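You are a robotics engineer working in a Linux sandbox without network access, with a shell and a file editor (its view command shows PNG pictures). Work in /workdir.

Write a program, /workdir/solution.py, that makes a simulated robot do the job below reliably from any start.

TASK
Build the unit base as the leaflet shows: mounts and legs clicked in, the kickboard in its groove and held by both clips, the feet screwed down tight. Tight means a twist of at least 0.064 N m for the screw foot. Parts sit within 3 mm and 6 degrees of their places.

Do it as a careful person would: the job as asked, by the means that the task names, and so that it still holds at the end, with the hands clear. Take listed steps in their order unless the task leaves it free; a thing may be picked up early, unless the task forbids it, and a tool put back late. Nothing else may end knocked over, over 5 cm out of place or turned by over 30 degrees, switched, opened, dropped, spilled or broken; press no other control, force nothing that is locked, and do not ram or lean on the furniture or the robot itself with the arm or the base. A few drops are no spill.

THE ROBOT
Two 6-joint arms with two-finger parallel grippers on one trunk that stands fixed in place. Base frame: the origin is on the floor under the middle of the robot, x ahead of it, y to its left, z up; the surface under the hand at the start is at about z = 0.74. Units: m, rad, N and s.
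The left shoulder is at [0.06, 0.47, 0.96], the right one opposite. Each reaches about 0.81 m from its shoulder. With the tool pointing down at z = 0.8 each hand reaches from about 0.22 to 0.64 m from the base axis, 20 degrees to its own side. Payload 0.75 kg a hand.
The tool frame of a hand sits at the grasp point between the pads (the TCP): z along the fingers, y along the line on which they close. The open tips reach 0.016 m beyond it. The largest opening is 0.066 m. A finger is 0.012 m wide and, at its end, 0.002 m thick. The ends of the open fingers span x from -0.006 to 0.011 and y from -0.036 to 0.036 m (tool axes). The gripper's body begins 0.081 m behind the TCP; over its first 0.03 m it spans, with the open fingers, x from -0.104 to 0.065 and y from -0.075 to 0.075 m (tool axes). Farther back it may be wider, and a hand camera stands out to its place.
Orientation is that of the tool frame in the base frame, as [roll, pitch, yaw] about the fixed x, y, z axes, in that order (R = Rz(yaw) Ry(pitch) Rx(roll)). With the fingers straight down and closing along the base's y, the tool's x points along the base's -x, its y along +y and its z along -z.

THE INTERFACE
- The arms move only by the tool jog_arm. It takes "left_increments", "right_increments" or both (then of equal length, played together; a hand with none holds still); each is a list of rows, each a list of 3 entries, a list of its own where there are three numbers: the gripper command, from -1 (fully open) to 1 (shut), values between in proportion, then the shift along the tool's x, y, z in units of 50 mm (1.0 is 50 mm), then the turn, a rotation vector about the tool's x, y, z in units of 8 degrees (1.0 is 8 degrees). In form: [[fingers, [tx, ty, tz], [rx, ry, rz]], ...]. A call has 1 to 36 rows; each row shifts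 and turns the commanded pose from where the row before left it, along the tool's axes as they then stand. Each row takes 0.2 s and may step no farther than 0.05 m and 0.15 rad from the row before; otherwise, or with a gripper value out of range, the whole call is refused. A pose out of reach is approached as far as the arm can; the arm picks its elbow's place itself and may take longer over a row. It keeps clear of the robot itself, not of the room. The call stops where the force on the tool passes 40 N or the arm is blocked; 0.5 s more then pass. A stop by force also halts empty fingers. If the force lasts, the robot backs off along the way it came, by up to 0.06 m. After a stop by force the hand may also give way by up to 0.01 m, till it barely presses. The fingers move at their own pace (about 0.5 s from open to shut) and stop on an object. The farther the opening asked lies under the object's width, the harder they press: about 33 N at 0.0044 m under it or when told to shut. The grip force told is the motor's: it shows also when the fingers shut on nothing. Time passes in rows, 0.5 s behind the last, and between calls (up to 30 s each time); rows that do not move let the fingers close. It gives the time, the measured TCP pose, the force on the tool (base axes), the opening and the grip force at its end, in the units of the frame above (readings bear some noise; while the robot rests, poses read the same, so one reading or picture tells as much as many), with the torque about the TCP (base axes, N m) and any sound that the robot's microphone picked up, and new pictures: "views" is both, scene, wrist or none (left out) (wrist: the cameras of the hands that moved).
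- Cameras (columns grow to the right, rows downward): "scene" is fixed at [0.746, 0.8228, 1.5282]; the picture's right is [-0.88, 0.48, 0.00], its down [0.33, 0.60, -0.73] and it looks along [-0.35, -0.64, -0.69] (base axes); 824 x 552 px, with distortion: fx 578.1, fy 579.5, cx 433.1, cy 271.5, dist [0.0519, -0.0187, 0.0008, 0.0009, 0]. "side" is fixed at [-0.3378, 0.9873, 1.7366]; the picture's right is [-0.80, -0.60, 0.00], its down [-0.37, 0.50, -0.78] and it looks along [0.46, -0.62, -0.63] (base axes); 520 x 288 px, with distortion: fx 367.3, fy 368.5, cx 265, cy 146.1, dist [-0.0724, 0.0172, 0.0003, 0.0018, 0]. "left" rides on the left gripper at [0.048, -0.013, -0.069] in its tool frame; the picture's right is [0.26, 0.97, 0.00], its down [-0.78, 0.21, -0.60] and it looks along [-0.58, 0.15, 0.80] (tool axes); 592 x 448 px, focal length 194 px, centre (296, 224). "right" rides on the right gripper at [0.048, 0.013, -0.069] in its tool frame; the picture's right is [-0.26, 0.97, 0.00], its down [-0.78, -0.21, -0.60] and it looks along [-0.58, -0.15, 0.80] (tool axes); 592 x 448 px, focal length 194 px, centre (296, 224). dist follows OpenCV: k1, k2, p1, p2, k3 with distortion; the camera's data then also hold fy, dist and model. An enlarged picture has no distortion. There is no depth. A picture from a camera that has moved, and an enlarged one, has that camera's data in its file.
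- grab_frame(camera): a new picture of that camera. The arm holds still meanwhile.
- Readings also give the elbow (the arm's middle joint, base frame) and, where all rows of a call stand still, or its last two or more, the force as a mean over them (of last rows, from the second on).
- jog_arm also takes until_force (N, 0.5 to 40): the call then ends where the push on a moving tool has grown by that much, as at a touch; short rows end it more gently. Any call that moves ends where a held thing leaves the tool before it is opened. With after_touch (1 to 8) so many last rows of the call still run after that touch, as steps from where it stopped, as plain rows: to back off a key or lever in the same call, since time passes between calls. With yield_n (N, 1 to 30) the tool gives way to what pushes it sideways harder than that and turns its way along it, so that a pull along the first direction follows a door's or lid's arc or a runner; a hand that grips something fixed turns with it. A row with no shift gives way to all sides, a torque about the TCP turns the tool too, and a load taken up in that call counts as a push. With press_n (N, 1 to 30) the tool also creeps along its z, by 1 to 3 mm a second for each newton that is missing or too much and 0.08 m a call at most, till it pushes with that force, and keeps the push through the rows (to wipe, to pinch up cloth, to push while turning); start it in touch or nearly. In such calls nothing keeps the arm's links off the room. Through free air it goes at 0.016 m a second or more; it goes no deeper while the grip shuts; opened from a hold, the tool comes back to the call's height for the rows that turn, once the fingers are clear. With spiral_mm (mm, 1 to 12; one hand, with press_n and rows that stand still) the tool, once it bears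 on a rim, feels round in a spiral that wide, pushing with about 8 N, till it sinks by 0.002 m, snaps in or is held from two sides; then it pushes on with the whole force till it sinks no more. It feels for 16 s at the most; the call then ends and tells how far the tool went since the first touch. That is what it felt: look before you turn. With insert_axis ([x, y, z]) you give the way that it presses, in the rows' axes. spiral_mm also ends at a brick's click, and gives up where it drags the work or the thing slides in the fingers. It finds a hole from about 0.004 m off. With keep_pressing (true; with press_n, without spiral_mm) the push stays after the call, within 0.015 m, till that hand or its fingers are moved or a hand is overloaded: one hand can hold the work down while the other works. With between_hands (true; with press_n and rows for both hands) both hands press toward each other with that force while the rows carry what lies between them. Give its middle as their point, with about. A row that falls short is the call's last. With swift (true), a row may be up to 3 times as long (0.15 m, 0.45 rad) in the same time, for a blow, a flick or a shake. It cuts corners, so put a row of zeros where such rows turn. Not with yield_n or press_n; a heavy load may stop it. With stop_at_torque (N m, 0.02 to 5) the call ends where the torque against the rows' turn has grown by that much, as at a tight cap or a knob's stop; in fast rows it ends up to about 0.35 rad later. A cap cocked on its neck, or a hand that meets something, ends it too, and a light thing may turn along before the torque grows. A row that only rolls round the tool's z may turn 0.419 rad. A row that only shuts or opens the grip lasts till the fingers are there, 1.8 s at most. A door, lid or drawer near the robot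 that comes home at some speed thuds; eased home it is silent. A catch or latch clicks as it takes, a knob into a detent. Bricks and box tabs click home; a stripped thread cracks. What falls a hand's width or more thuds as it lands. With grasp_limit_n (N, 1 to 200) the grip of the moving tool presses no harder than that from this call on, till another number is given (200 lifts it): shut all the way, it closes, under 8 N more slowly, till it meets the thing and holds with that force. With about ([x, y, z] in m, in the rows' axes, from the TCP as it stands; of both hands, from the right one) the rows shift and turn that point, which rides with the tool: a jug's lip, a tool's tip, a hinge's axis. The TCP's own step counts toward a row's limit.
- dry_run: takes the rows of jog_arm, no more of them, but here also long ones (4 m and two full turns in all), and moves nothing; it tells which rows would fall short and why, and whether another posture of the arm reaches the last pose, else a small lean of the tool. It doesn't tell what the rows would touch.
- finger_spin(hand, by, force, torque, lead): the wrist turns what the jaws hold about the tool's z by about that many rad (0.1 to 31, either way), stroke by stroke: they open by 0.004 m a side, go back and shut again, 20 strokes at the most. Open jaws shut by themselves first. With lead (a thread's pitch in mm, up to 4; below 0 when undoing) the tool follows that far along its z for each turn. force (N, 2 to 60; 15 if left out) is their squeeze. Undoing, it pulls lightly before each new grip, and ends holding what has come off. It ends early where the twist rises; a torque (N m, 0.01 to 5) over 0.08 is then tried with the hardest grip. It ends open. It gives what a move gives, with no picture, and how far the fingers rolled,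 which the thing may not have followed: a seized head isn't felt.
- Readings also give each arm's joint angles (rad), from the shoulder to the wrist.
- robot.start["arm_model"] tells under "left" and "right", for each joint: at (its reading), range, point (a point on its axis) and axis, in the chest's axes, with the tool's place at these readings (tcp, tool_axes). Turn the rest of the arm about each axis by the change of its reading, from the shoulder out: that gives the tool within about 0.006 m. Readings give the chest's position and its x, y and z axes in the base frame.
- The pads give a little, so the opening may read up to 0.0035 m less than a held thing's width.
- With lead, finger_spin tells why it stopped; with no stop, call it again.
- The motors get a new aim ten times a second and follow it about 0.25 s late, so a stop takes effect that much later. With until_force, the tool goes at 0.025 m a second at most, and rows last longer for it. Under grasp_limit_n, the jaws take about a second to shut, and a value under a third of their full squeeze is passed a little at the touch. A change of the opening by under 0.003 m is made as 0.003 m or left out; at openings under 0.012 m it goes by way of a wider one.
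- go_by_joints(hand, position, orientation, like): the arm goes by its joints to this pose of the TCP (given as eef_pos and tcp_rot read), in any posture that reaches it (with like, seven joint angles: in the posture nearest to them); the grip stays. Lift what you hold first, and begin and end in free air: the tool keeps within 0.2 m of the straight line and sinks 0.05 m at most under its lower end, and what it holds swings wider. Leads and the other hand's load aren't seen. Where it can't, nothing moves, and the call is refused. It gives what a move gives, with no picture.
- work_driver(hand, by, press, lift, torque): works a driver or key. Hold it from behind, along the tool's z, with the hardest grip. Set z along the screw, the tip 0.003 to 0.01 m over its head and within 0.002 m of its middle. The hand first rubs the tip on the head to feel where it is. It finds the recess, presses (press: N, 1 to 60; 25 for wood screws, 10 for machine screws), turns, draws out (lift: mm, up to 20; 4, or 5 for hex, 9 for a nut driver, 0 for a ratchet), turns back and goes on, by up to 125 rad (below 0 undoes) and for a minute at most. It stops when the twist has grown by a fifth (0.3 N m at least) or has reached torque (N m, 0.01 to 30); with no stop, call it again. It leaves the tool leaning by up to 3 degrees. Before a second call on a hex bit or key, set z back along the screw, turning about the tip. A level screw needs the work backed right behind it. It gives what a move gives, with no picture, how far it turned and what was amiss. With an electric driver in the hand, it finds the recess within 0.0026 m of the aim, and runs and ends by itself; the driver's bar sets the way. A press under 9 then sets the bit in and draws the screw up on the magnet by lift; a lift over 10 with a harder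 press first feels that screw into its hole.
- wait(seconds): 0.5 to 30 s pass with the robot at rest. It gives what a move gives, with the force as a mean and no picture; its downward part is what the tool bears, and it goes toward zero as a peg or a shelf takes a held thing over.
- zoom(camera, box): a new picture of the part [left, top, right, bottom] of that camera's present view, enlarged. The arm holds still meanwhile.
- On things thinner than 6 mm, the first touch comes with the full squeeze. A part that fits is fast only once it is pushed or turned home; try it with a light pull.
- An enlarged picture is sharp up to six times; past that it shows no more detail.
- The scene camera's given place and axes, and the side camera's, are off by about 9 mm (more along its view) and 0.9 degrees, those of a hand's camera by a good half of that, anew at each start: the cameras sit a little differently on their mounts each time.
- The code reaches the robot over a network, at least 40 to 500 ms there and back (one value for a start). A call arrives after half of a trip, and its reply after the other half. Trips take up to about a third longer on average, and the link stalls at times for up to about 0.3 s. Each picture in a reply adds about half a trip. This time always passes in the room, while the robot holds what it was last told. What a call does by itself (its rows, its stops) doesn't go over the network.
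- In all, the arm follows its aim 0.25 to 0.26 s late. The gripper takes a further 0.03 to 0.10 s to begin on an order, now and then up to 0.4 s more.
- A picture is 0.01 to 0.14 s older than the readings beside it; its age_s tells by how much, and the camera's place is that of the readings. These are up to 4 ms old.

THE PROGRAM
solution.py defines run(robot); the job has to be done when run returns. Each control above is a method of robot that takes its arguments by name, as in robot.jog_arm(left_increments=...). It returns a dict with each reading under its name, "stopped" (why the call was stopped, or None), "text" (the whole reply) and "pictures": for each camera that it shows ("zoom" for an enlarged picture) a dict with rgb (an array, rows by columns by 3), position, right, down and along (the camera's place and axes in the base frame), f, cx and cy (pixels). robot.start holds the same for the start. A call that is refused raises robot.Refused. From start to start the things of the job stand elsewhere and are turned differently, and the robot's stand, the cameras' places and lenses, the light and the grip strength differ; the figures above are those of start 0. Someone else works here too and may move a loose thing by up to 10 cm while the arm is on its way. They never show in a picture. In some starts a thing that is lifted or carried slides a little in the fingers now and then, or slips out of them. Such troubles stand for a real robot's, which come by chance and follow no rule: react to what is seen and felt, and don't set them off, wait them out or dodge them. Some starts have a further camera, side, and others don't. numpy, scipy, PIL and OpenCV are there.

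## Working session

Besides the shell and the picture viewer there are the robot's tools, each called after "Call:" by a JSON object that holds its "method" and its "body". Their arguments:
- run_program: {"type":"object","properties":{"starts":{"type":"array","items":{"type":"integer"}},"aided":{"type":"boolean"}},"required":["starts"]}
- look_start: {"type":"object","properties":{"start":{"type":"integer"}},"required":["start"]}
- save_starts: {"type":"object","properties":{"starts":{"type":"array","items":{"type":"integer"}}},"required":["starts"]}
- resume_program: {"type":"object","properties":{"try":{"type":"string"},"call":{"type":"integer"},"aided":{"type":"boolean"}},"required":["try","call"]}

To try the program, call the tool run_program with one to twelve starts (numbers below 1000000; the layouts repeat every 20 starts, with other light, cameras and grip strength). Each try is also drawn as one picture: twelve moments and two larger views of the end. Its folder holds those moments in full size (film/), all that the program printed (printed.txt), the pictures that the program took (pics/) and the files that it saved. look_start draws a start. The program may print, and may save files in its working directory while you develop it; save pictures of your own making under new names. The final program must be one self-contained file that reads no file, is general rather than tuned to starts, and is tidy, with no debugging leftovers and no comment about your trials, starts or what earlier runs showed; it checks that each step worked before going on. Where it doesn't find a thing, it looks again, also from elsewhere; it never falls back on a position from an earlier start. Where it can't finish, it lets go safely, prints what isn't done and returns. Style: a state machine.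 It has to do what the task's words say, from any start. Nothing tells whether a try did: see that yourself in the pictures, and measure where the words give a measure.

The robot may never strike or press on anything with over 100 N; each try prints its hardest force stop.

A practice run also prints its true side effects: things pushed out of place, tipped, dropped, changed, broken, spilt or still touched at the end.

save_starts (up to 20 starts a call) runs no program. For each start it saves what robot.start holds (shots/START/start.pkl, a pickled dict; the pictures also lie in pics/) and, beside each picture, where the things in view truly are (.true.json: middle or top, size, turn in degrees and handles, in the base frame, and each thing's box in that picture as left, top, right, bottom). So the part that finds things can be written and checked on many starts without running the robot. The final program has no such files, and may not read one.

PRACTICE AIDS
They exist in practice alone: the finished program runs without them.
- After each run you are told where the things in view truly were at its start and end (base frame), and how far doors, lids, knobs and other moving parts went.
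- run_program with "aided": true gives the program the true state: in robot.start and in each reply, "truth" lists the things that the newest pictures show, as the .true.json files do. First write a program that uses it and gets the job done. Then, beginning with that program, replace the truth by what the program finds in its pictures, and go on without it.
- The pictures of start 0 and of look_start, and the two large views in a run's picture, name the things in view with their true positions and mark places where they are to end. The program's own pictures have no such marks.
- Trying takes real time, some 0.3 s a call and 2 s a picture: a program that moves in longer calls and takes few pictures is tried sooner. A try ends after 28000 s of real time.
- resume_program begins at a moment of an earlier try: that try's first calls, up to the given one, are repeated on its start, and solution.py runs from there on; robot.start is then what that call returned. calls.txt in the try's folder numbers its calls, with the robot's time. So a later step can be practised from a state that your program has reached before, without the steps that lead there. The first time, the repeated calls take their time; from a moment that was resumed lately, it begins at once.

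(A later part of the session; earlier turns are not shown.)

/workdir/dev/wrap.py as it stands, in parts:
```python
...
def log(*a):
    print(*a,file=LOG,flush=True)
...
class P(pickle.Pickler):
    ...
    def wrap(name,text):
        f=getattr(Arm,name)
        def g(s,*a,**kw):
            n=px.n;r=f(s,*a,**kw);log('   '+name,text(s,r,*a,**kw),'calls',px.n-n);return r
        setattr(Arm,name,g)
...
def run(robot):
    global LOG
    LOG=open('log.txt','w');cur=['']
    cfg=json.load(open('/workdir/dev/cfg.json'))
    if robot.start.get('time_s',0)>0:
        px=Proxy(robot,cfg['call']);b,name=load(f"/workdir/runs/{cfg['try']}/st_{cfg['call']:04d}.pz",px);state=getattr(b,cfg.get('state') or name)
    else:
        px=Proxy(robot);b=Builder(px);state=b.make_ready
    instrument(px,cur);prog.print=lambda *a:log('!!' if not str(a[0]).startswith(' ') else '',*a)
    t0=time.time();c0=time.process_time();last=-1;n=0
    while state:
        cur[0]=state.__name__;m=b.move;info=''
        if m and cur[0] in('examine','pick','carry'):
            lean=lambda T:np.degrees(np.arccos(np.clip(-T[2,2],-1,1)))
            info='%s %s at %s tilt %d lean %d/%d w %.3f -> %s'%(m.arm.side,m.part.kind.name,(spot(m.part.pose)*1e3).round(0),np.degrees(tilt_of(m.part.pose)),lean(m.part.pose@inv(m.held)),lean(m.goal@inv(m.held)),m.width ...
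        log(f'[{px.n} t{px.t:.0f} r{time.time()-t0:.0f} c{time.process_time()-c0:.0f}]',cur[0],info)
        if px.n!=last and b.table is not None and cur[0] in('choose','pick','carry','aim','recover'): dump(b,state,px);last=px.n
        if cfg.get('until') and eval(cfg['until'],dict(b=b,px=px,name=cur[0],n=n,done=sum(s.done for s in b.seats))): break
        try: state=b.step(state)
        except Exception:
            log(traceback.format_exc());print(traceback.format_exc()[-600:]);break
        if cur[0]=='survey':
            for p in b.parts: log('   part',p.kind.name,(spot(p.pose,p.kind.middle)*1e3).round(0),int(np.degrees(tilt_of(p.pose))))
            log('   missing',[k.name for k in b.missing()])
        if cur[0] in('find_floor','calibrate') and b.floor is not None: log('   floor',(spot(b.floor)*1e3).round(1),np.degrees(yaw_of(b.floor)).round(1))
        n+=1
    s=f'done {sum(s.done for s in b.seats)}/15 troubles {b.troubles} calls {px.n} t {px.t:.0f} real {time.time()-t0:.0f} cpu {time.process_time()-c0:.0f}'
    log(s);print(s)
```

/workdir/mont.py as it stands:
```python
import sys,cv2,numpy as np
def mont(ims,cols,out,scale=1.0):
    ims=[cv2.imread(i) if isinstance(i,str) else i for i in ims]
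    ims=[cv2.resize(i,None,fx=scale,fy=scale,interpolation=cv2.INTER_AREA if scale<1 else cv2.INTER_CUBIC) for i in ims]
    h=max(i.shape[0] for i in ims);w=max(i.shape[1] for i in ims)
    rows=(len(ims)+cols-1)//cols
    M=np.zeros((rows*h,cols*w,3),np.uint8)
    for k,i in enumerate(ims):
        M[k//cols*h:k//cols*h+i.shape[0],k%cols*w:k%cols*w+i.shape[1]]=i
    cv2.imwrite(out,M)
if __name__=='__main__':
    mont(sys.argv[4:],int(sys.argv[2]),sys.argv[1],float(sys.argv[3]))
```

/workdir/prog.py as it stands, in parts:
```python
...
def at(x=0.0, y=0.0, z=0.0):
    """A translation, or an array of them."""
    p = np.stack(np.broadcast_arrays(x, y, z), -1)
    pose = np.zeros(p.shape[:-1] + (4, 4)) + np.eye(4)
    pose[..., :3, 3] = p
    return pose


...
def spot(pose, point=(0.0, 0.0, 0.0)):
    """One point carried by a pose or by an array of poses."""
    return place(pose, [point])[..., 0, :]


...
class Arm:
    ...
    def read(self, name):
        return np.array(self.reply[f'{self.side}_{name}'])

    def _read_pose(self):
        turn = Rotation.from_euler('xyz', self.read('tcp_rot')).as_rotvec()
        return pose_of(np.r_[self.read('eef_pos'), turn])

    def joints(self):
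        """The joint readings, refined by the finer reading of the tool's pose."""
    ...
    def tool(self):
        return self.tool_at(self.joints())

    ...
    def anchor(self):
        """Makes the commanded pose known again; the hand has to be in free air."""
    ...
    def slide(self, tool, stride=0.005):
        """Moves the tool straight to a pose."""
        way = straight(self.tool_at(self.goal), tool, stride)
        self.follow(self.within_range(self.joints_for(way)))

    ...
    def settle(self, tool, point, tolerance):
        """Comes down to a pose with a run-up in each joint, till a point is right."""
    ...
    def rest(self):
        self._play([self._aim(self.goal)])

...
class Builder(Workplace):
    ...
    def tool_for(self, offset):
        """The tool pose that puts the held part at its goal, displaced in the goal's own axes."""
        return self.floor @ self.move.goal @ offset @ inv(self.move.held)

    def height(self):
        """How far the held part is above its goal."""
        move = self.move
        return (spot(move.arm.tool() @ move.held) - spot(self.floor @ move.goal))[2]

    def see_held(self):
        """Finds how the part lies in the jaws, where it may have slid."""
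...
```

```bash
cd /workdir; cut -c1-170 runs/023_start0/log.txt
```

```text
[0 t0 r0 c0] make_ready 
[18 t29 r22 c0] find_floor 
   fit f0021_01_find_floor_floor 163 0.98 d [-0.  0.  0.] [ 0.  0. -0.]
   fit f0024_02_find_floor_floor 256 1.00 d [ 0.  0. -0.] [0. 0. 0.]
   floor [397.1 112.3 758. ] -93.8
[24 t44 r33 c1] calibrate 
   floor [392.3 103.9 758. ] -90.0
[103 t192 r167 c19] survey 
   part mount [571. 494. 765.] 0
   part mount [566. 408. 765.] 0
   part foot [ 608. -207.  759.] 0
   part mount [481. 412. 765.] 0
   part foot [ 300. -334.  759.] 0
   part foot [ 293. -255.  759.] 0
   part mount [368. 593. 758.] 0
   part leg [ 585. -115.  758.] 89
   part leg [ 365. -129.  783.] 0
   part leg [ 467. -110.  759.] 89
   part kickboard [400. 319. 789.] 0
   part leg [ 261. -110.  758.] 89
   part clip [260. 389. 748.] 0
   part foot [ 517. -378.  759.] 0
   part clip [390. 459. 749.] 0
   missing []
[164 t316 r285 c49] choose 
[164 t316 r285 c49] examine left mount at [368. 593. 740.] tilt 0 lean 0/0 w 0.041 -> seat[-100.  -68.  -10.]
   fit f0173_03_examine_mount 279 0.73 d [1.3 0.8 0.7] [ -3.8   3.1 -11.2]
[173 t359 r309 c50] pick left mount at [368. 592. 741.] tilt 4 lean 4/0 w 0.041 -> seat[-100.  -68.  -10.]
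   set_jaws 0.0550 -> 0.055 0.1 calls 2
   fit f0179_04_pick_mount 192 0.98 d [-0.3 -0.4 -1. ] [ 0.9 -0.8  0.1]
   reach [-0.03  0.38  0.39] calls 2
   reach [-0.19 -0.22  0.7 ] calls 1
   set_jaws 0.0000 -> 0.0406 32.9 calls 2
[185 t376 r320 c50] carry left mount at [368. 592. 740.] tilt 3 lean 3/0 w 0.041 -> seat[-100.  -68.  -10.]
   fit f0190_05_carry_floor 224 1.00 d [ 0.2  0.1 -0.4] [ 0.  0. -0.]
[190 t387 r329 c51] aim 
   fit f0191_06_aim_mount 155 1.00 d [-0.1 -0.   0.5] [ 1.3 -0.8  0.1]
   settle [-0.09  0.43  0.07] trim [ 3.06 -2.84  3.29 -1.61  1.44  5.22] calls 2
   fit f0194_07_aim_mount 155 1.00 d [ 0.5  0.7 -0.3] [-2.1  1.6  0.1]
[194 t391 r334 c51] insert 
   height 3.1 xy [ 0.  -0.5] F [ 0.4 -0.2  2.3]
   height 1.7 xy [0.5 0.2] F [0.1 0.6 6. ]
   height 1.7 xy [0.5 0.2] F [0.1 0.6 6. ]
[196 t394 r336 c51] press 
   push [ -0.  -0. -12.] p [324.51 203.95 775.07] F [ 0.4 -1.3 12. ] calls 1
   push [ -0.  -0. -17.] p [324.61 203.88 774.82] F [-0.3  1.2 17.6] calls 1
   * 199 ['heard: snap'] None
   push [ -0.  -0. -22.] p [324.91 203.68 773.8 ] F [-0.4  1.1 18.8] calls 1
[199 t397 r340 c51] release 
   push [0. 0. 0.] p [324.6  203.41 773.8 ] F [-2.3  0.7 -2.5] calls 1
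   set_jaws 0.0584 -> 0.0584 0.1 calls 2
[203 t402 r343 c51] choose 
[203 t402 r343 c51] check 
   fit f0208_08_check_mount 174 0.98 d [-0.2  0.1  0.3] [-0.7 -0.1 -1.2]
[208 t409 r348 c52] choose 
[208 t409 r349 c52] drag_floor 
   set_jaws 0.0550 -> 0.055 0.0 calls 2
   fit f0214_09_drag_floor_mount 194 0.99 d [-0.   0.5  0.1] [-0.7  0.3 -0.2]
   reach [ 0.8  -2.32  1.16] calls 3
   reach [-2.86  2.13 -1.5 ] calls 4
   set_jaws 0.0000 -> 0.0402 33.1 calls 2
   reach [ 0.84 -1.13  0.31] calls 1
   reach [ 2.08 -2.99  0.41] calls 1
   reach [ 1.48 -2.28  0.41] calls 1
   push [0. 0. 0.] p [300.65 223.17 776.78] F [-4.1  1.8  0.2] calls 1
   set_jaws 0.0582 -> 0.0582 0.0 calls 2
[230 t435 r368 c52] find_floor 
   fit f0234_10_find_floor_floor 261 1.00 d [ 0.1 -0.5 -0. ] [0.  0.  0.1]
   floor [365.5 126.  758. ] -90.0
[234 t441 r372 c52] choose 
[234 t441 r372 c53] examine left mount at [571. 494. 747.] tilt 0 lean 0/0 w 0.041 -> seat[100. -68. -10.]
   fit f0243_11_examine_mount 244 0.63 d [1.3 0.7 0.8] [-1.9  4.9 12.9]
!! examine: the mount is not where it was
[243 t457 r383 c54] recover 
   push [0. 0. 0.] p [612.79 485.52 825.84] F [-1.9  0.6  0.5] calls 1
   set_jaws 0.0660 -> 0.066 0.0 calls 2
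[248 t466 r389 c54] find_floor 
   fit f0251_12_find_floor_floor 344 1.00 d [-0.1  0.5 -0.3] [ 0.1  0.1 -0. ]
   floor [366.  126.1 758. ] -90.0
[251 t474 r395 c54] choose 
[251 t474 r395 c54] survey 
   part foot [ 608. -207.  759.] 0
   part foot [ 300. -334.  759.] 0
   part foot [ 293. -255.  759.] 0
   part leg [ 585. -115.  758.] 89
   part leg [ 365. -129.  783.] 0
   part leg [ 467. -110.  759.] 89
   part kickboard [400. 319. 789.] 0
   part leg [ 261. -110.  758.] 89
   part clip [260. 389. 748.] 0
   part foot [ 517. -378.  759.] 0
   part clip [390. 459. 749.] 0
   part mount [571. 494. 765.] 0
   part mount [481. 412. 765.] 0
   part mount [566. 408. 765.] 0
   missing []
[266 t507 r422 c59] choose 
[266 t507 r423 c59] examine left mount at [481. 412. 747.] tilt 0 lean 0/0 w 0.041 -> seat[100. -68. -10.]
   fit f0275_13_examine_mount 280 0.75 d [ 0.8 -0.4  0.2] [1.3 2.3 3. ]
[275 t525 r434 c60] pick left mount at [480. 412. 748.] tilt 2 lean 2/0 w 0.041 -> seat[100. -68. -10.]
   set_jaws 0.0550 -> 0.055 0.0 calls 2
   fit f0281_14_pick_mount 196 0.99 d [-0.1  0.5 -0.4] [-1.1 -0.1  0.4]
   reach [ 0.1  -0.37  0.15] calls 3
   reach [-0.01 -0.06  1.07] calls 3
   set_jaws 0.0000 -> 0.0408 33.2 calls 2
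[290 t546 r452 c61] carry left mount at [480. 412. 747.] tilt 2 lean 2/0 w 0.041 -> seat[100. -68. -10.]
   fit f0295_15_carry_floor 103 1.00 d [ 0.2 -0.5 -0.3] [0.1 0.1 0.1]
[295 t556 r463 c61] aim 
   fit f0296_16_aim_mount 154 1.00 d [ 1.1 -0.1  0.1] [0.1 2.6 0.1]
   settle [-0.53 -0.08 -0.11] trim [-1.3  -9.85 11.56  0.92 -6.41 -2.55] calls 8
   fit f0305_17_aim_mount 156 1.00 d [0.1 0.1 0. ] [-0.3  0.6  0.3]
[305 t572 r476 c61] insert 
   height 9.3 xy [0.1 0.6] F [-0.9  3.  14. ]
   height 9.3 xy [0.1 0.6] F [-0.9  3.  14. ]
[307 t575 r479 c61] aim 
   fit f0308_18_aim_mount 155 0.99 d [0.  0.  0.1] [-0.1  0.3  0.2]
   settle [-0.43  0.1  -0.21] trim [-1.3  -9.85 11.56  0.92 -6.41 -2.55] calls 1
   fit f0310_19_aim_mount 154 0.99 d [-0.  0.  0.] [-0.1  0.   0.2]
[310 t577 r482 c61] insert 
   height 9.8 xy [0.2 0.5] F [-0.1  0.7 13.3]
   height 9.8 xy [0.2 0.5] F [-0.1  0.7 13.3]
[312 t581 r485 c61] aim 
   fit f0313_20_aim_mount 155 1.00 d [ 0. -0. -0.] [0.1 0.  0.1]
   settle [-0.16  0.25  0.22] trim [-3.39 -7.13  8.15  3.76 -2.99 -7.34] calls 4
   fit f0318_21_aim_mount 155 1.00 d [-0. -0.  0.] [ 0.  -0.   0.1]
[318 t589 r493 c61] insert 
   height 10.3 xy [0.9 1.4] F [-2.6  2.5 14.1]
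   height 10.3 xy [0.9 1.4] F [-2.6  2.5 14.1]
[320 t592 r496 c61] aim 
   fit f0321_22_aim_mount 155 1.00 d [0. 0. 0.] [0.  0.  0.1]
   settle [-0.26  0.12  0.23] trim [-3.39 -7.13  8.15  3.76 -2.99 -7.34] calls 1
   fit f0323_23_aim_mount 154 0.99 d [-0. -0.  0.] [0. 0. 0.]
[323 t594 r498 c62] insert 
   height 4.0 xy [-0.6 -0.2] F [-0.7 -0.8  2.5]
   height 3.2 xy [-0.2 -0. ] F [-2.3  0.1  5.6]
   height 3.2 xy [-0.2 -0. ] F [-2.3  0.1  5.6]
[325 t597 r501 c62] press 
   push [ -0.  -0. -12.] p [297.04  26.67 775.98] F [ 0.7 -1.1 10.5] calls 1
   push [ -0.  -0. -17.] p [297.09  26.59 774.86] F [ 1.9 -3.1 15.2] calls 1
   * 328 ['heard: snap'] None
   push [ -0.  -0. -22.] p [297.78  26.27 773.92] F [ 3.8 -5.  18.6] calls 1
[328 t600 r505 c62] release 
   push [0. 0. 0.] p [297.07  26.69 773.78] F [-2.8  4.5 -2.8] calls 1
   set_jaws 0.0588 -> 0.0588 0.0 calls 2
[332 t606 r508 c62] choose 
[332 t606 r508 c62] check 
   fit f0337_24_check_mount 183 0.98 d [-0.9 -0.2  0.5] [-0.6 -0.4 -1.7]
[337 t612 r513 c62] choose 
[337 t612 r513 c63] examine left mount at [571. 494. 747.] tilt 0 lean 0/0 w 0.041 -> seat[-100.   90.  -10.]
   fit f0347_25_examine_mount 276 0.71 d [ 0.1 -0.6  0.2] [ 2.3  3.8 15.1]
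[347 t632 r525 c63] pick left mount at [569. 494. 748.] tilt 4 lean 4/0 w 0.041 -> seat[-100.   90.  -10.]
   set_jaws 0.0550 -> 0.0548 0.0 calls 2
   fit f0353_26_pick_mount 192 0.97 d [-0.4  0.7 -0.6] [-2.2 -0.7  0.9]
   reach [ 3.63 -0.22  3.23] calls 3
   reach [ 1.35 -1.19  2.44] calls 4
   set_jaws 0.0000 -> 0.0408 32.7 calls 2
[363 t652 r538 c64] carry left mount at [569. 494. 747.] tilt 2 lean 2/0 w 0.041 -> seat[-100.   90.  -10.]
   fit f0368_27_carry_floor 35 1.00 d [-0.7 -0.5  0. ] [-0.  -0.  -0.1]
   fit f0368_28_carry_floor 35 1.00 d [-0.8 -0.6 -0. ] [-0.1 -0.2 -0. ]
!! carry: the floor board is not where it was
[368 t661 r545 c64] recover 
   push [0. 0. 0.] p [457.56 224.08 812.69] F [-5.6  4.2  1. ] calls 1
[371 t668 r551 c64] find_floor 
   fit f0374_29_find_floor_floor 336 1.00 d [0.2 0.  0.3] [-0.1 -0.1 -0.2]
   floor [365.5 125.7 758. ] -90.1
[374 t674 r556 c64] choose 
[374 t674 r556 c64] carry left mount at [569. 494. 747.] tilt 2 lean 2/0 w 0.041 -> seat[-100.   90.  -10.]
   fit f0379_30_carry_floor 34 1.00 d [-1.1 -0.6 -0.1] [-0.   0.   0.1]
   fit f0379_31_carry_floor 35 1.00 d [-1.3 -0.7 -0.2] [-0.1 -0.1  0.1]
!! carry: the floor board is not where it was
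[379 t686 r566 c65] recover 
done 2/15 troubles 3 calls 379 t 686 real 566 cpu 65
```

```bash
cd /workdir/runs/023_start0; python3 ../../mont.py ../../v/a.png 1 1.0 f0243_11*.jpg f0347_25*.jpg; python3 ../../mont.py ../../v/b.png 3 0.8 f0190_05* f0295_15* f0368_27* f0305_17* f0337_24* f0353_26*
```

```text
(no output)
```

View /workdir/v/a.png

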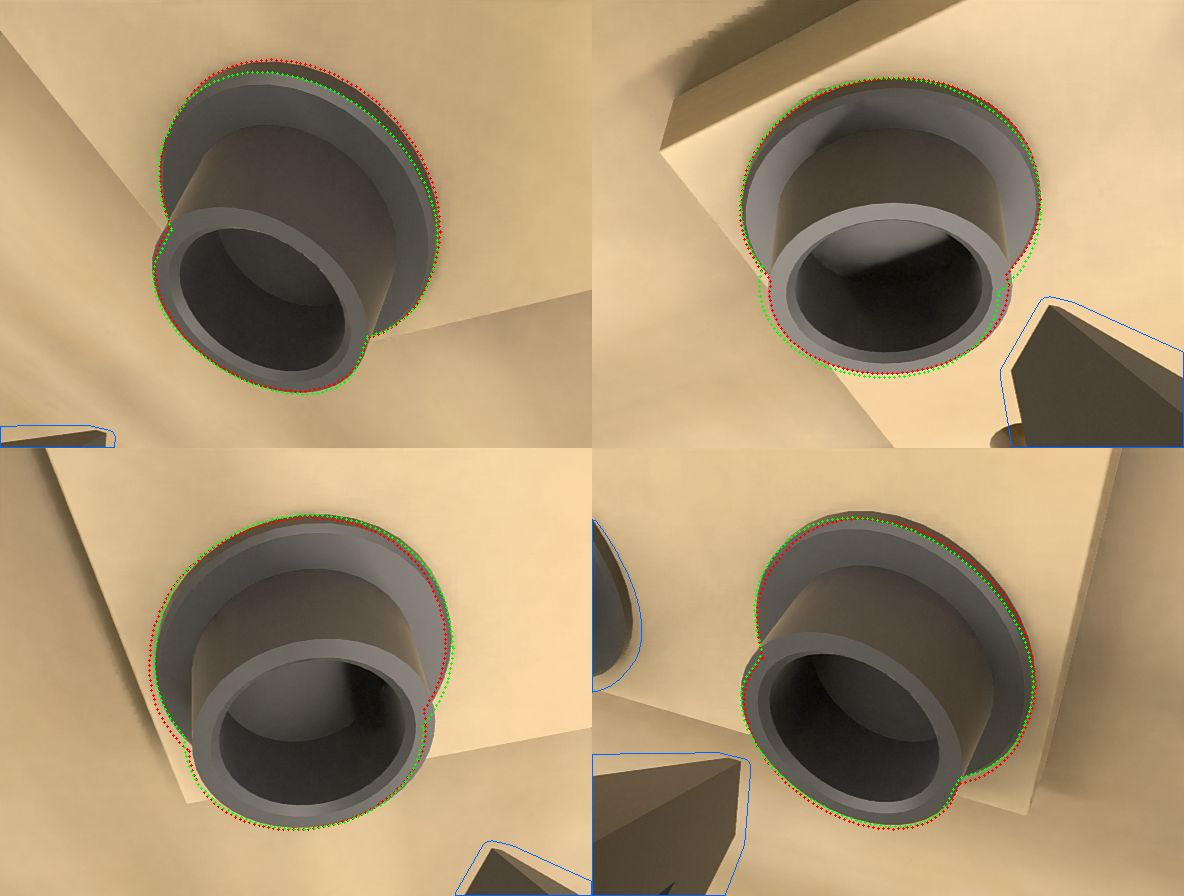

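View /workdir/v/b.png

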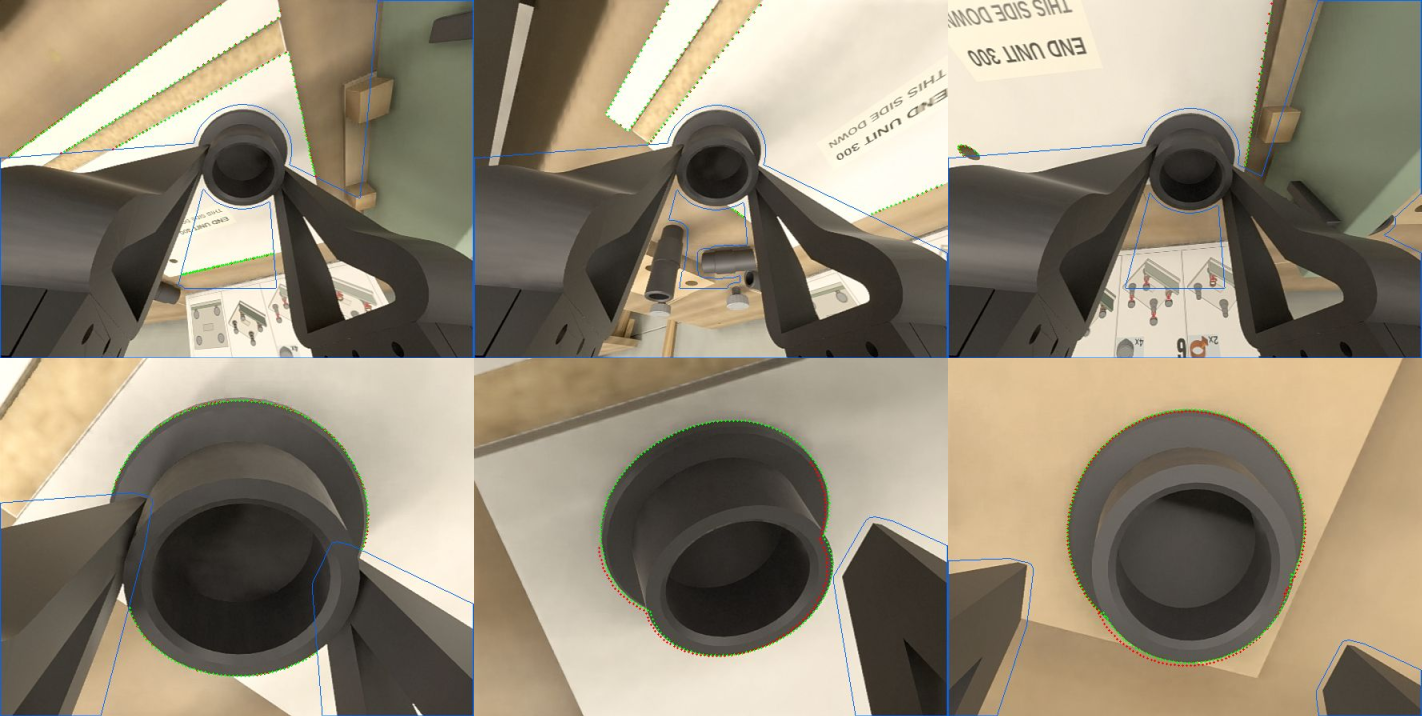

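```bash
cd /workdir; python3 - <<'EOF'
s=open('dev/wrap.py').read()
s=s.replace("    t0=time.time();c0","    if cfg.get('exp'):\n        import dev.exp;cur[0]='exp';return getattr(dev.exp,cfg['exp'])(b,px,log)\n    t0=time.time();c0")
open('dev/wrap.py','w').write(s)
EOF
cat > dev/exp.py <<'EOF'
from prog import *
def spiral(b,px,log):
    m=b.move;a=m.arm;b.see_held();tip=spot(m.held)
    for off in [(1.5,0),(0,-1.5),(-2,1),(1,2.5),(-1,-1),(3,-1)]:
        o=at(off[0]/1e3,off[1]/1e3,0)
        a.settle(b.tool_for(o@at(z=0.0185)),tip,0.0008)
        a.slide(b.tool_for(o@at(z=0.009)),0.003);log('off',off);b.height();t=px.t
        r=px.jog_arm(left_increments=[[1,[0,0,0],[0,0,0]]]*3,press_n=9,spiral_mm=4,insert_axis=(a.tool()[:3,:3].T@-Z).tolist())
        a.reply=r;log(px.t-t,r['stopped'],[l for l in r['text'].splitlines() if not l.startswith(('left','right','chest','time'))]);b.height()
        a.command=a._read_pose();a.goal=a.joints();a.anchored=False
        a.rest();b.height()
        a.slide(b.tool_for(at(z=0.03)));b.height();a.anchor();b.see_held()
EOF
echo '{"try":"023_start0","call":295,"exp":"spiral"}' > dev/cfg.json; ls runs/023_start0/*.pz | tr '\n' ' '; sed -n '294,296p' runs/023_start0/calls.txt
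```

```text
runs/023_start0/st_0164.pz runs/023_start0/st_0173.pz runs/023_start0/st_0185.pz runs/023_start0/st_0190.pz runs/023_start0/st_0203.pz runs/023_start0/st_0208.pz runs/023_start0/st_0234.pz runs/023_start0/st_0243.pz runs/023_start0/st_0251.pz runs/023_start0/st_0266.pz runs/023_start0/st_0275.pz runs/023_start0/st_0290.pz runs/023_start0/st_0295.pz runs/023_start0/st_0307.pz runs/023_start0/st_0312.pz runs/023_start0/st_0320.pz runs/023_start0/st_0332.pz runs/023_start0/st_0337.pz runs/023_start0/st_0347.pz runs/023_start0/st_0363.pz runs/023_start0/st_0368.pz runs/023_start0/st_0374.pz runs/023_start0/st_0379.pz 294 556.0 s jog_arm
295 556.1 s grab_frame
296 556.3 s zoom
```

Call:
{"method": "resume_program", "body": {"try": "023_start0", "call": 295}}

```text
start 0: the program ran to its end; ended at 706 s after 53 calls; force stops 0; side effects: lg socket is still touched; picture: runs/024_start0/film.png
truly, at the start (base frame, m): unit floor middle [0.391, 0.105, 0.749], turned -90.0 degrees; kickboard middle [0.398, 0.316, 0.789], turned 178.0 degrees; kickboard clip middle [0.386, 0.453, 0.748], turned -15.0 degrees; kickboard clip middle [0.259, 0.396, 0.748], turned 172.0 degrees; leg mount middle [0.365, 0.593, 0.757], turned 29.0 degrees; unit leg middle [0.261, -0.11, 0.758], turned -125.0 degrees; screw foot middle [0.609, -0.205, 0.758], turned 141.0 degrees; leg mount middle [0.478, 0.414, 0.764], turned -92.0 degrees; unit leg middle [0.366, -0.128, 0.782], turned -105.0 degrees; screw foot middle [0.519, -0.376, 0.758], turned 63.0 degrees; leg mount middle [0.567, 0.496, 0.764], turned -92.0 degrees; unit leg middle [0.467, -0.109, 0.758], turned -126.0 degrees; screw foot middle [0.301, -0.334, 0.758], turned -62.0 degrees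; leg mount middle [0.564, 0.41, 0.764], turned -92.0 degrees; unit leg middle [0.586, -0.113, 0.758], turned 15.0 degrees; screw foot middle [0.294, -0.255, 0.758], turned -175.0 degrees
truly, at the end (base frame, m): unit floor middle [0.363, 0.132, 0.749], turned -91.0 degrees; kickboard middle [0.398, 0.316, 0.789], turned 178.0 degrees; kickboard clip middle [0.386, 0.453, 0.748], turned -15.0 degrees; kickboard clip middle [0.259, 0.396, 0.748], turned 172.0 degrees; leg mount middle [0.297, 0.233, 0.765], turned -49.0 degrees; unit leg middle [0.261, -0.11, 0.758], turned -125.0 degrees; screw foot middle [0.609, -0.205, 0.758], turned 141.0 degrees; leg mount middle [0.293, 0.027, 0.788], turned -142.0 degrees; unit leg middle [0.366, -0.128, 0.782], turned -105.0 degrees; screw foot middle [0.519, -0.376, 0.758], turned 63.0 degrees; leg mount middle [0.566, 0.495, 0.764], turned -93.0 degrees; unit leg middle [0.467, -0.109, 0.758], turned -126.0 degrees; screw foot middle [0.301, -0.334, 0.758], turned -62.0 degrees; leg mount middle [0.561, 0.41, 0.764], turned -93.0 degrees; unit leg middle [0.586, -0.113, 0.758], turned 15.0 degrees; screw foot middle [0.294, -0.255, 0.758], turned -175.0 degrees
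```

```bash
cd /workdir; cut -c1-250 runs/024_start0/log.txt
```

```text
   fit f0296_01_exp_mount 154 1.00 d [ 1.1 -0.1  0.1] [0.1 2.6 0. ]
   settle [ 0.4  -0.    0.09] trim [ -0.55 -10.86  13.26   0.12  -6.36  -1.63] calls 3
off (1.5, 0)
   height 9.8 xy [-0.1  0.8] F [-1.2  0.4  3.5]
   * 301 [] stopped in row 3 (left hand): it sank and bears again, or is held from two sides; the commanded pose is now the measured one
5.100000000000023 stopped in row 3 (left hand): it sank and bears again, or is held from two sides; the commanded pose is now the measured one ['the left tool went since the first touch: [0.0003, -0.0003, -0.0084]', 'stopped in row 3 (left hand): it 
   height 1.1 xy [1.2 1.2] F [ 2.5 -4.9  2.8]
   height 1.3 xy [1.2 1.2] F [ 3.3 -7.3  0.3]
   height 34.9 xy [1.2 0. ] F [ 0.5 -0.6 -4.5]
   fit f0305_02_exp_mount 138 0.89 d [-0.9  0.   0.3] [0.4 0.3 0.1]
   settle [0.4  0.12 0.19] trim [ 0.14 -6.22 -0.17  1.07  1.08 -0.31] calls 3
off (0, -1.5)
   height 9.9 xy [0.8 0.1] F [ 0.  -0.5  3.3]
17.799999999999955 None ['the left tool went since the first touch: [-0.0001, -0.0004, 0.0]']
   height 1.1 xy [1.9 1.5] F [ 4.2 -9.  10.6]
   height 1.2 xy [2.  1.5] F [ 4.6 -9.6  6.5]
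   height 19.0 xy [-9.7 -5.3] F [ 0.   1.3 -3.3]
   fit f0314_03_exp_mount 146 0.94 d [-0.1 -0.1  0. ] [ 0.5  0.1 -0. ]
   settle [0.   0.75 0.18] trim [ 0.14 -6.22 -0.17  1.07  1.08 -0.31] calls 1
off (-2, 1)
   height 11.1 xy [-1.9 -1. ] F [-0.7 -0.2  7.7]
16.700000000000045 None ['the left tool went since the first touch: [-0.0026, -0.0004, -0.0001]']
   height 11.0 xy [-1.1 -3.1] F [ 0.6  3.7 10. ]
   height 11.0 xy [-1.3 -3.1] F [0.1 3.3 6.1]
   height 25.6 xy [-0.1 -4.6] F [-1.9  1.6 -1.9]
   fit f0321_04_exp_mount 134 0.87 d [ 0.2 -0.   0.1] [0.3 0.6 0.2]
   settle [-0.69 -0.28 -0.26] trim [ 2.13 -5.95 -1.6   0.73  1.92 -1.72] calls 4
off (1, 2.5)
   height 10.8 xy [-1.7  3.2] F [-0.4 -1.4  8. ]
16.700000000000045 None ['the left tool went since the first touch: [-0.0023, 0.0004, -0.0001]']
   height 10.8 xy [-1.7  1.3] F [-0.5  6.7 10.4]
   height 10.8 xy [-1.5  1.1] F [-2.4  6.4  6.9]
   height 24.3 xy [ 1.  -2.5] F [-0.2 -0.7 -3.7]
   fit f0331_05_exp_mount 152 0.97 d [-0.2  0.   0.2] [ 0.3  0.4 -0.1]
   settle [ 0.05 -0.33  0.57] trim [ 1.17 -6.87  2.45  0.08 -0.38 -0.37] calls 4
off (-1, -1)
   height 11.1 xy [-0.1 -1.1] F [-1.   0.4  8.7]
16.700000000000045 None ['the left tool went since the first touch: [-0.0011, 0.0004, -0.0001]']
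   height 10.9 xy [-0.2 -2.1] F [0.5 6.1 9.1]
   height 10.9 xy [-0.1 -2.2] F [0.9 3.3 7.2]
   height 24.1 xy [ 3.3 -9.2] F [-0.4  0.4 -4.8]
   fit f0341_06_exp_mount 150 0.96 d [-0.  -0.   0.1] [ 0.2  0.2 -0.1]
   settle [ 0.09 -0.56  0.01] trim [ 1.17 -6.87  2.45  0.08 -0.38 -0.37] calls 1
off (3, -1)
   height 11.3 xy [2. 2.] F [ 0.1 -2.4  9.4]
16.800000000000068 None ['the left tool went since the first touch: [-0.0024, 0.0001, -0.0001]']
   height 10.8 xy [ 2.4 -0. ] F [0.3 2.4 8.7]
   height 10.8 xy [ 2.5 -0. ] F [0.6 0.3 5.7]
   height 23.3 xy [-1.6 -4.9] F [-0.6  0.4 -4.1]
   fit f0348_07_exp_mount 144 0.92 d [0.  0.  0.1] [ 0.2  0.4 -0. ]
```

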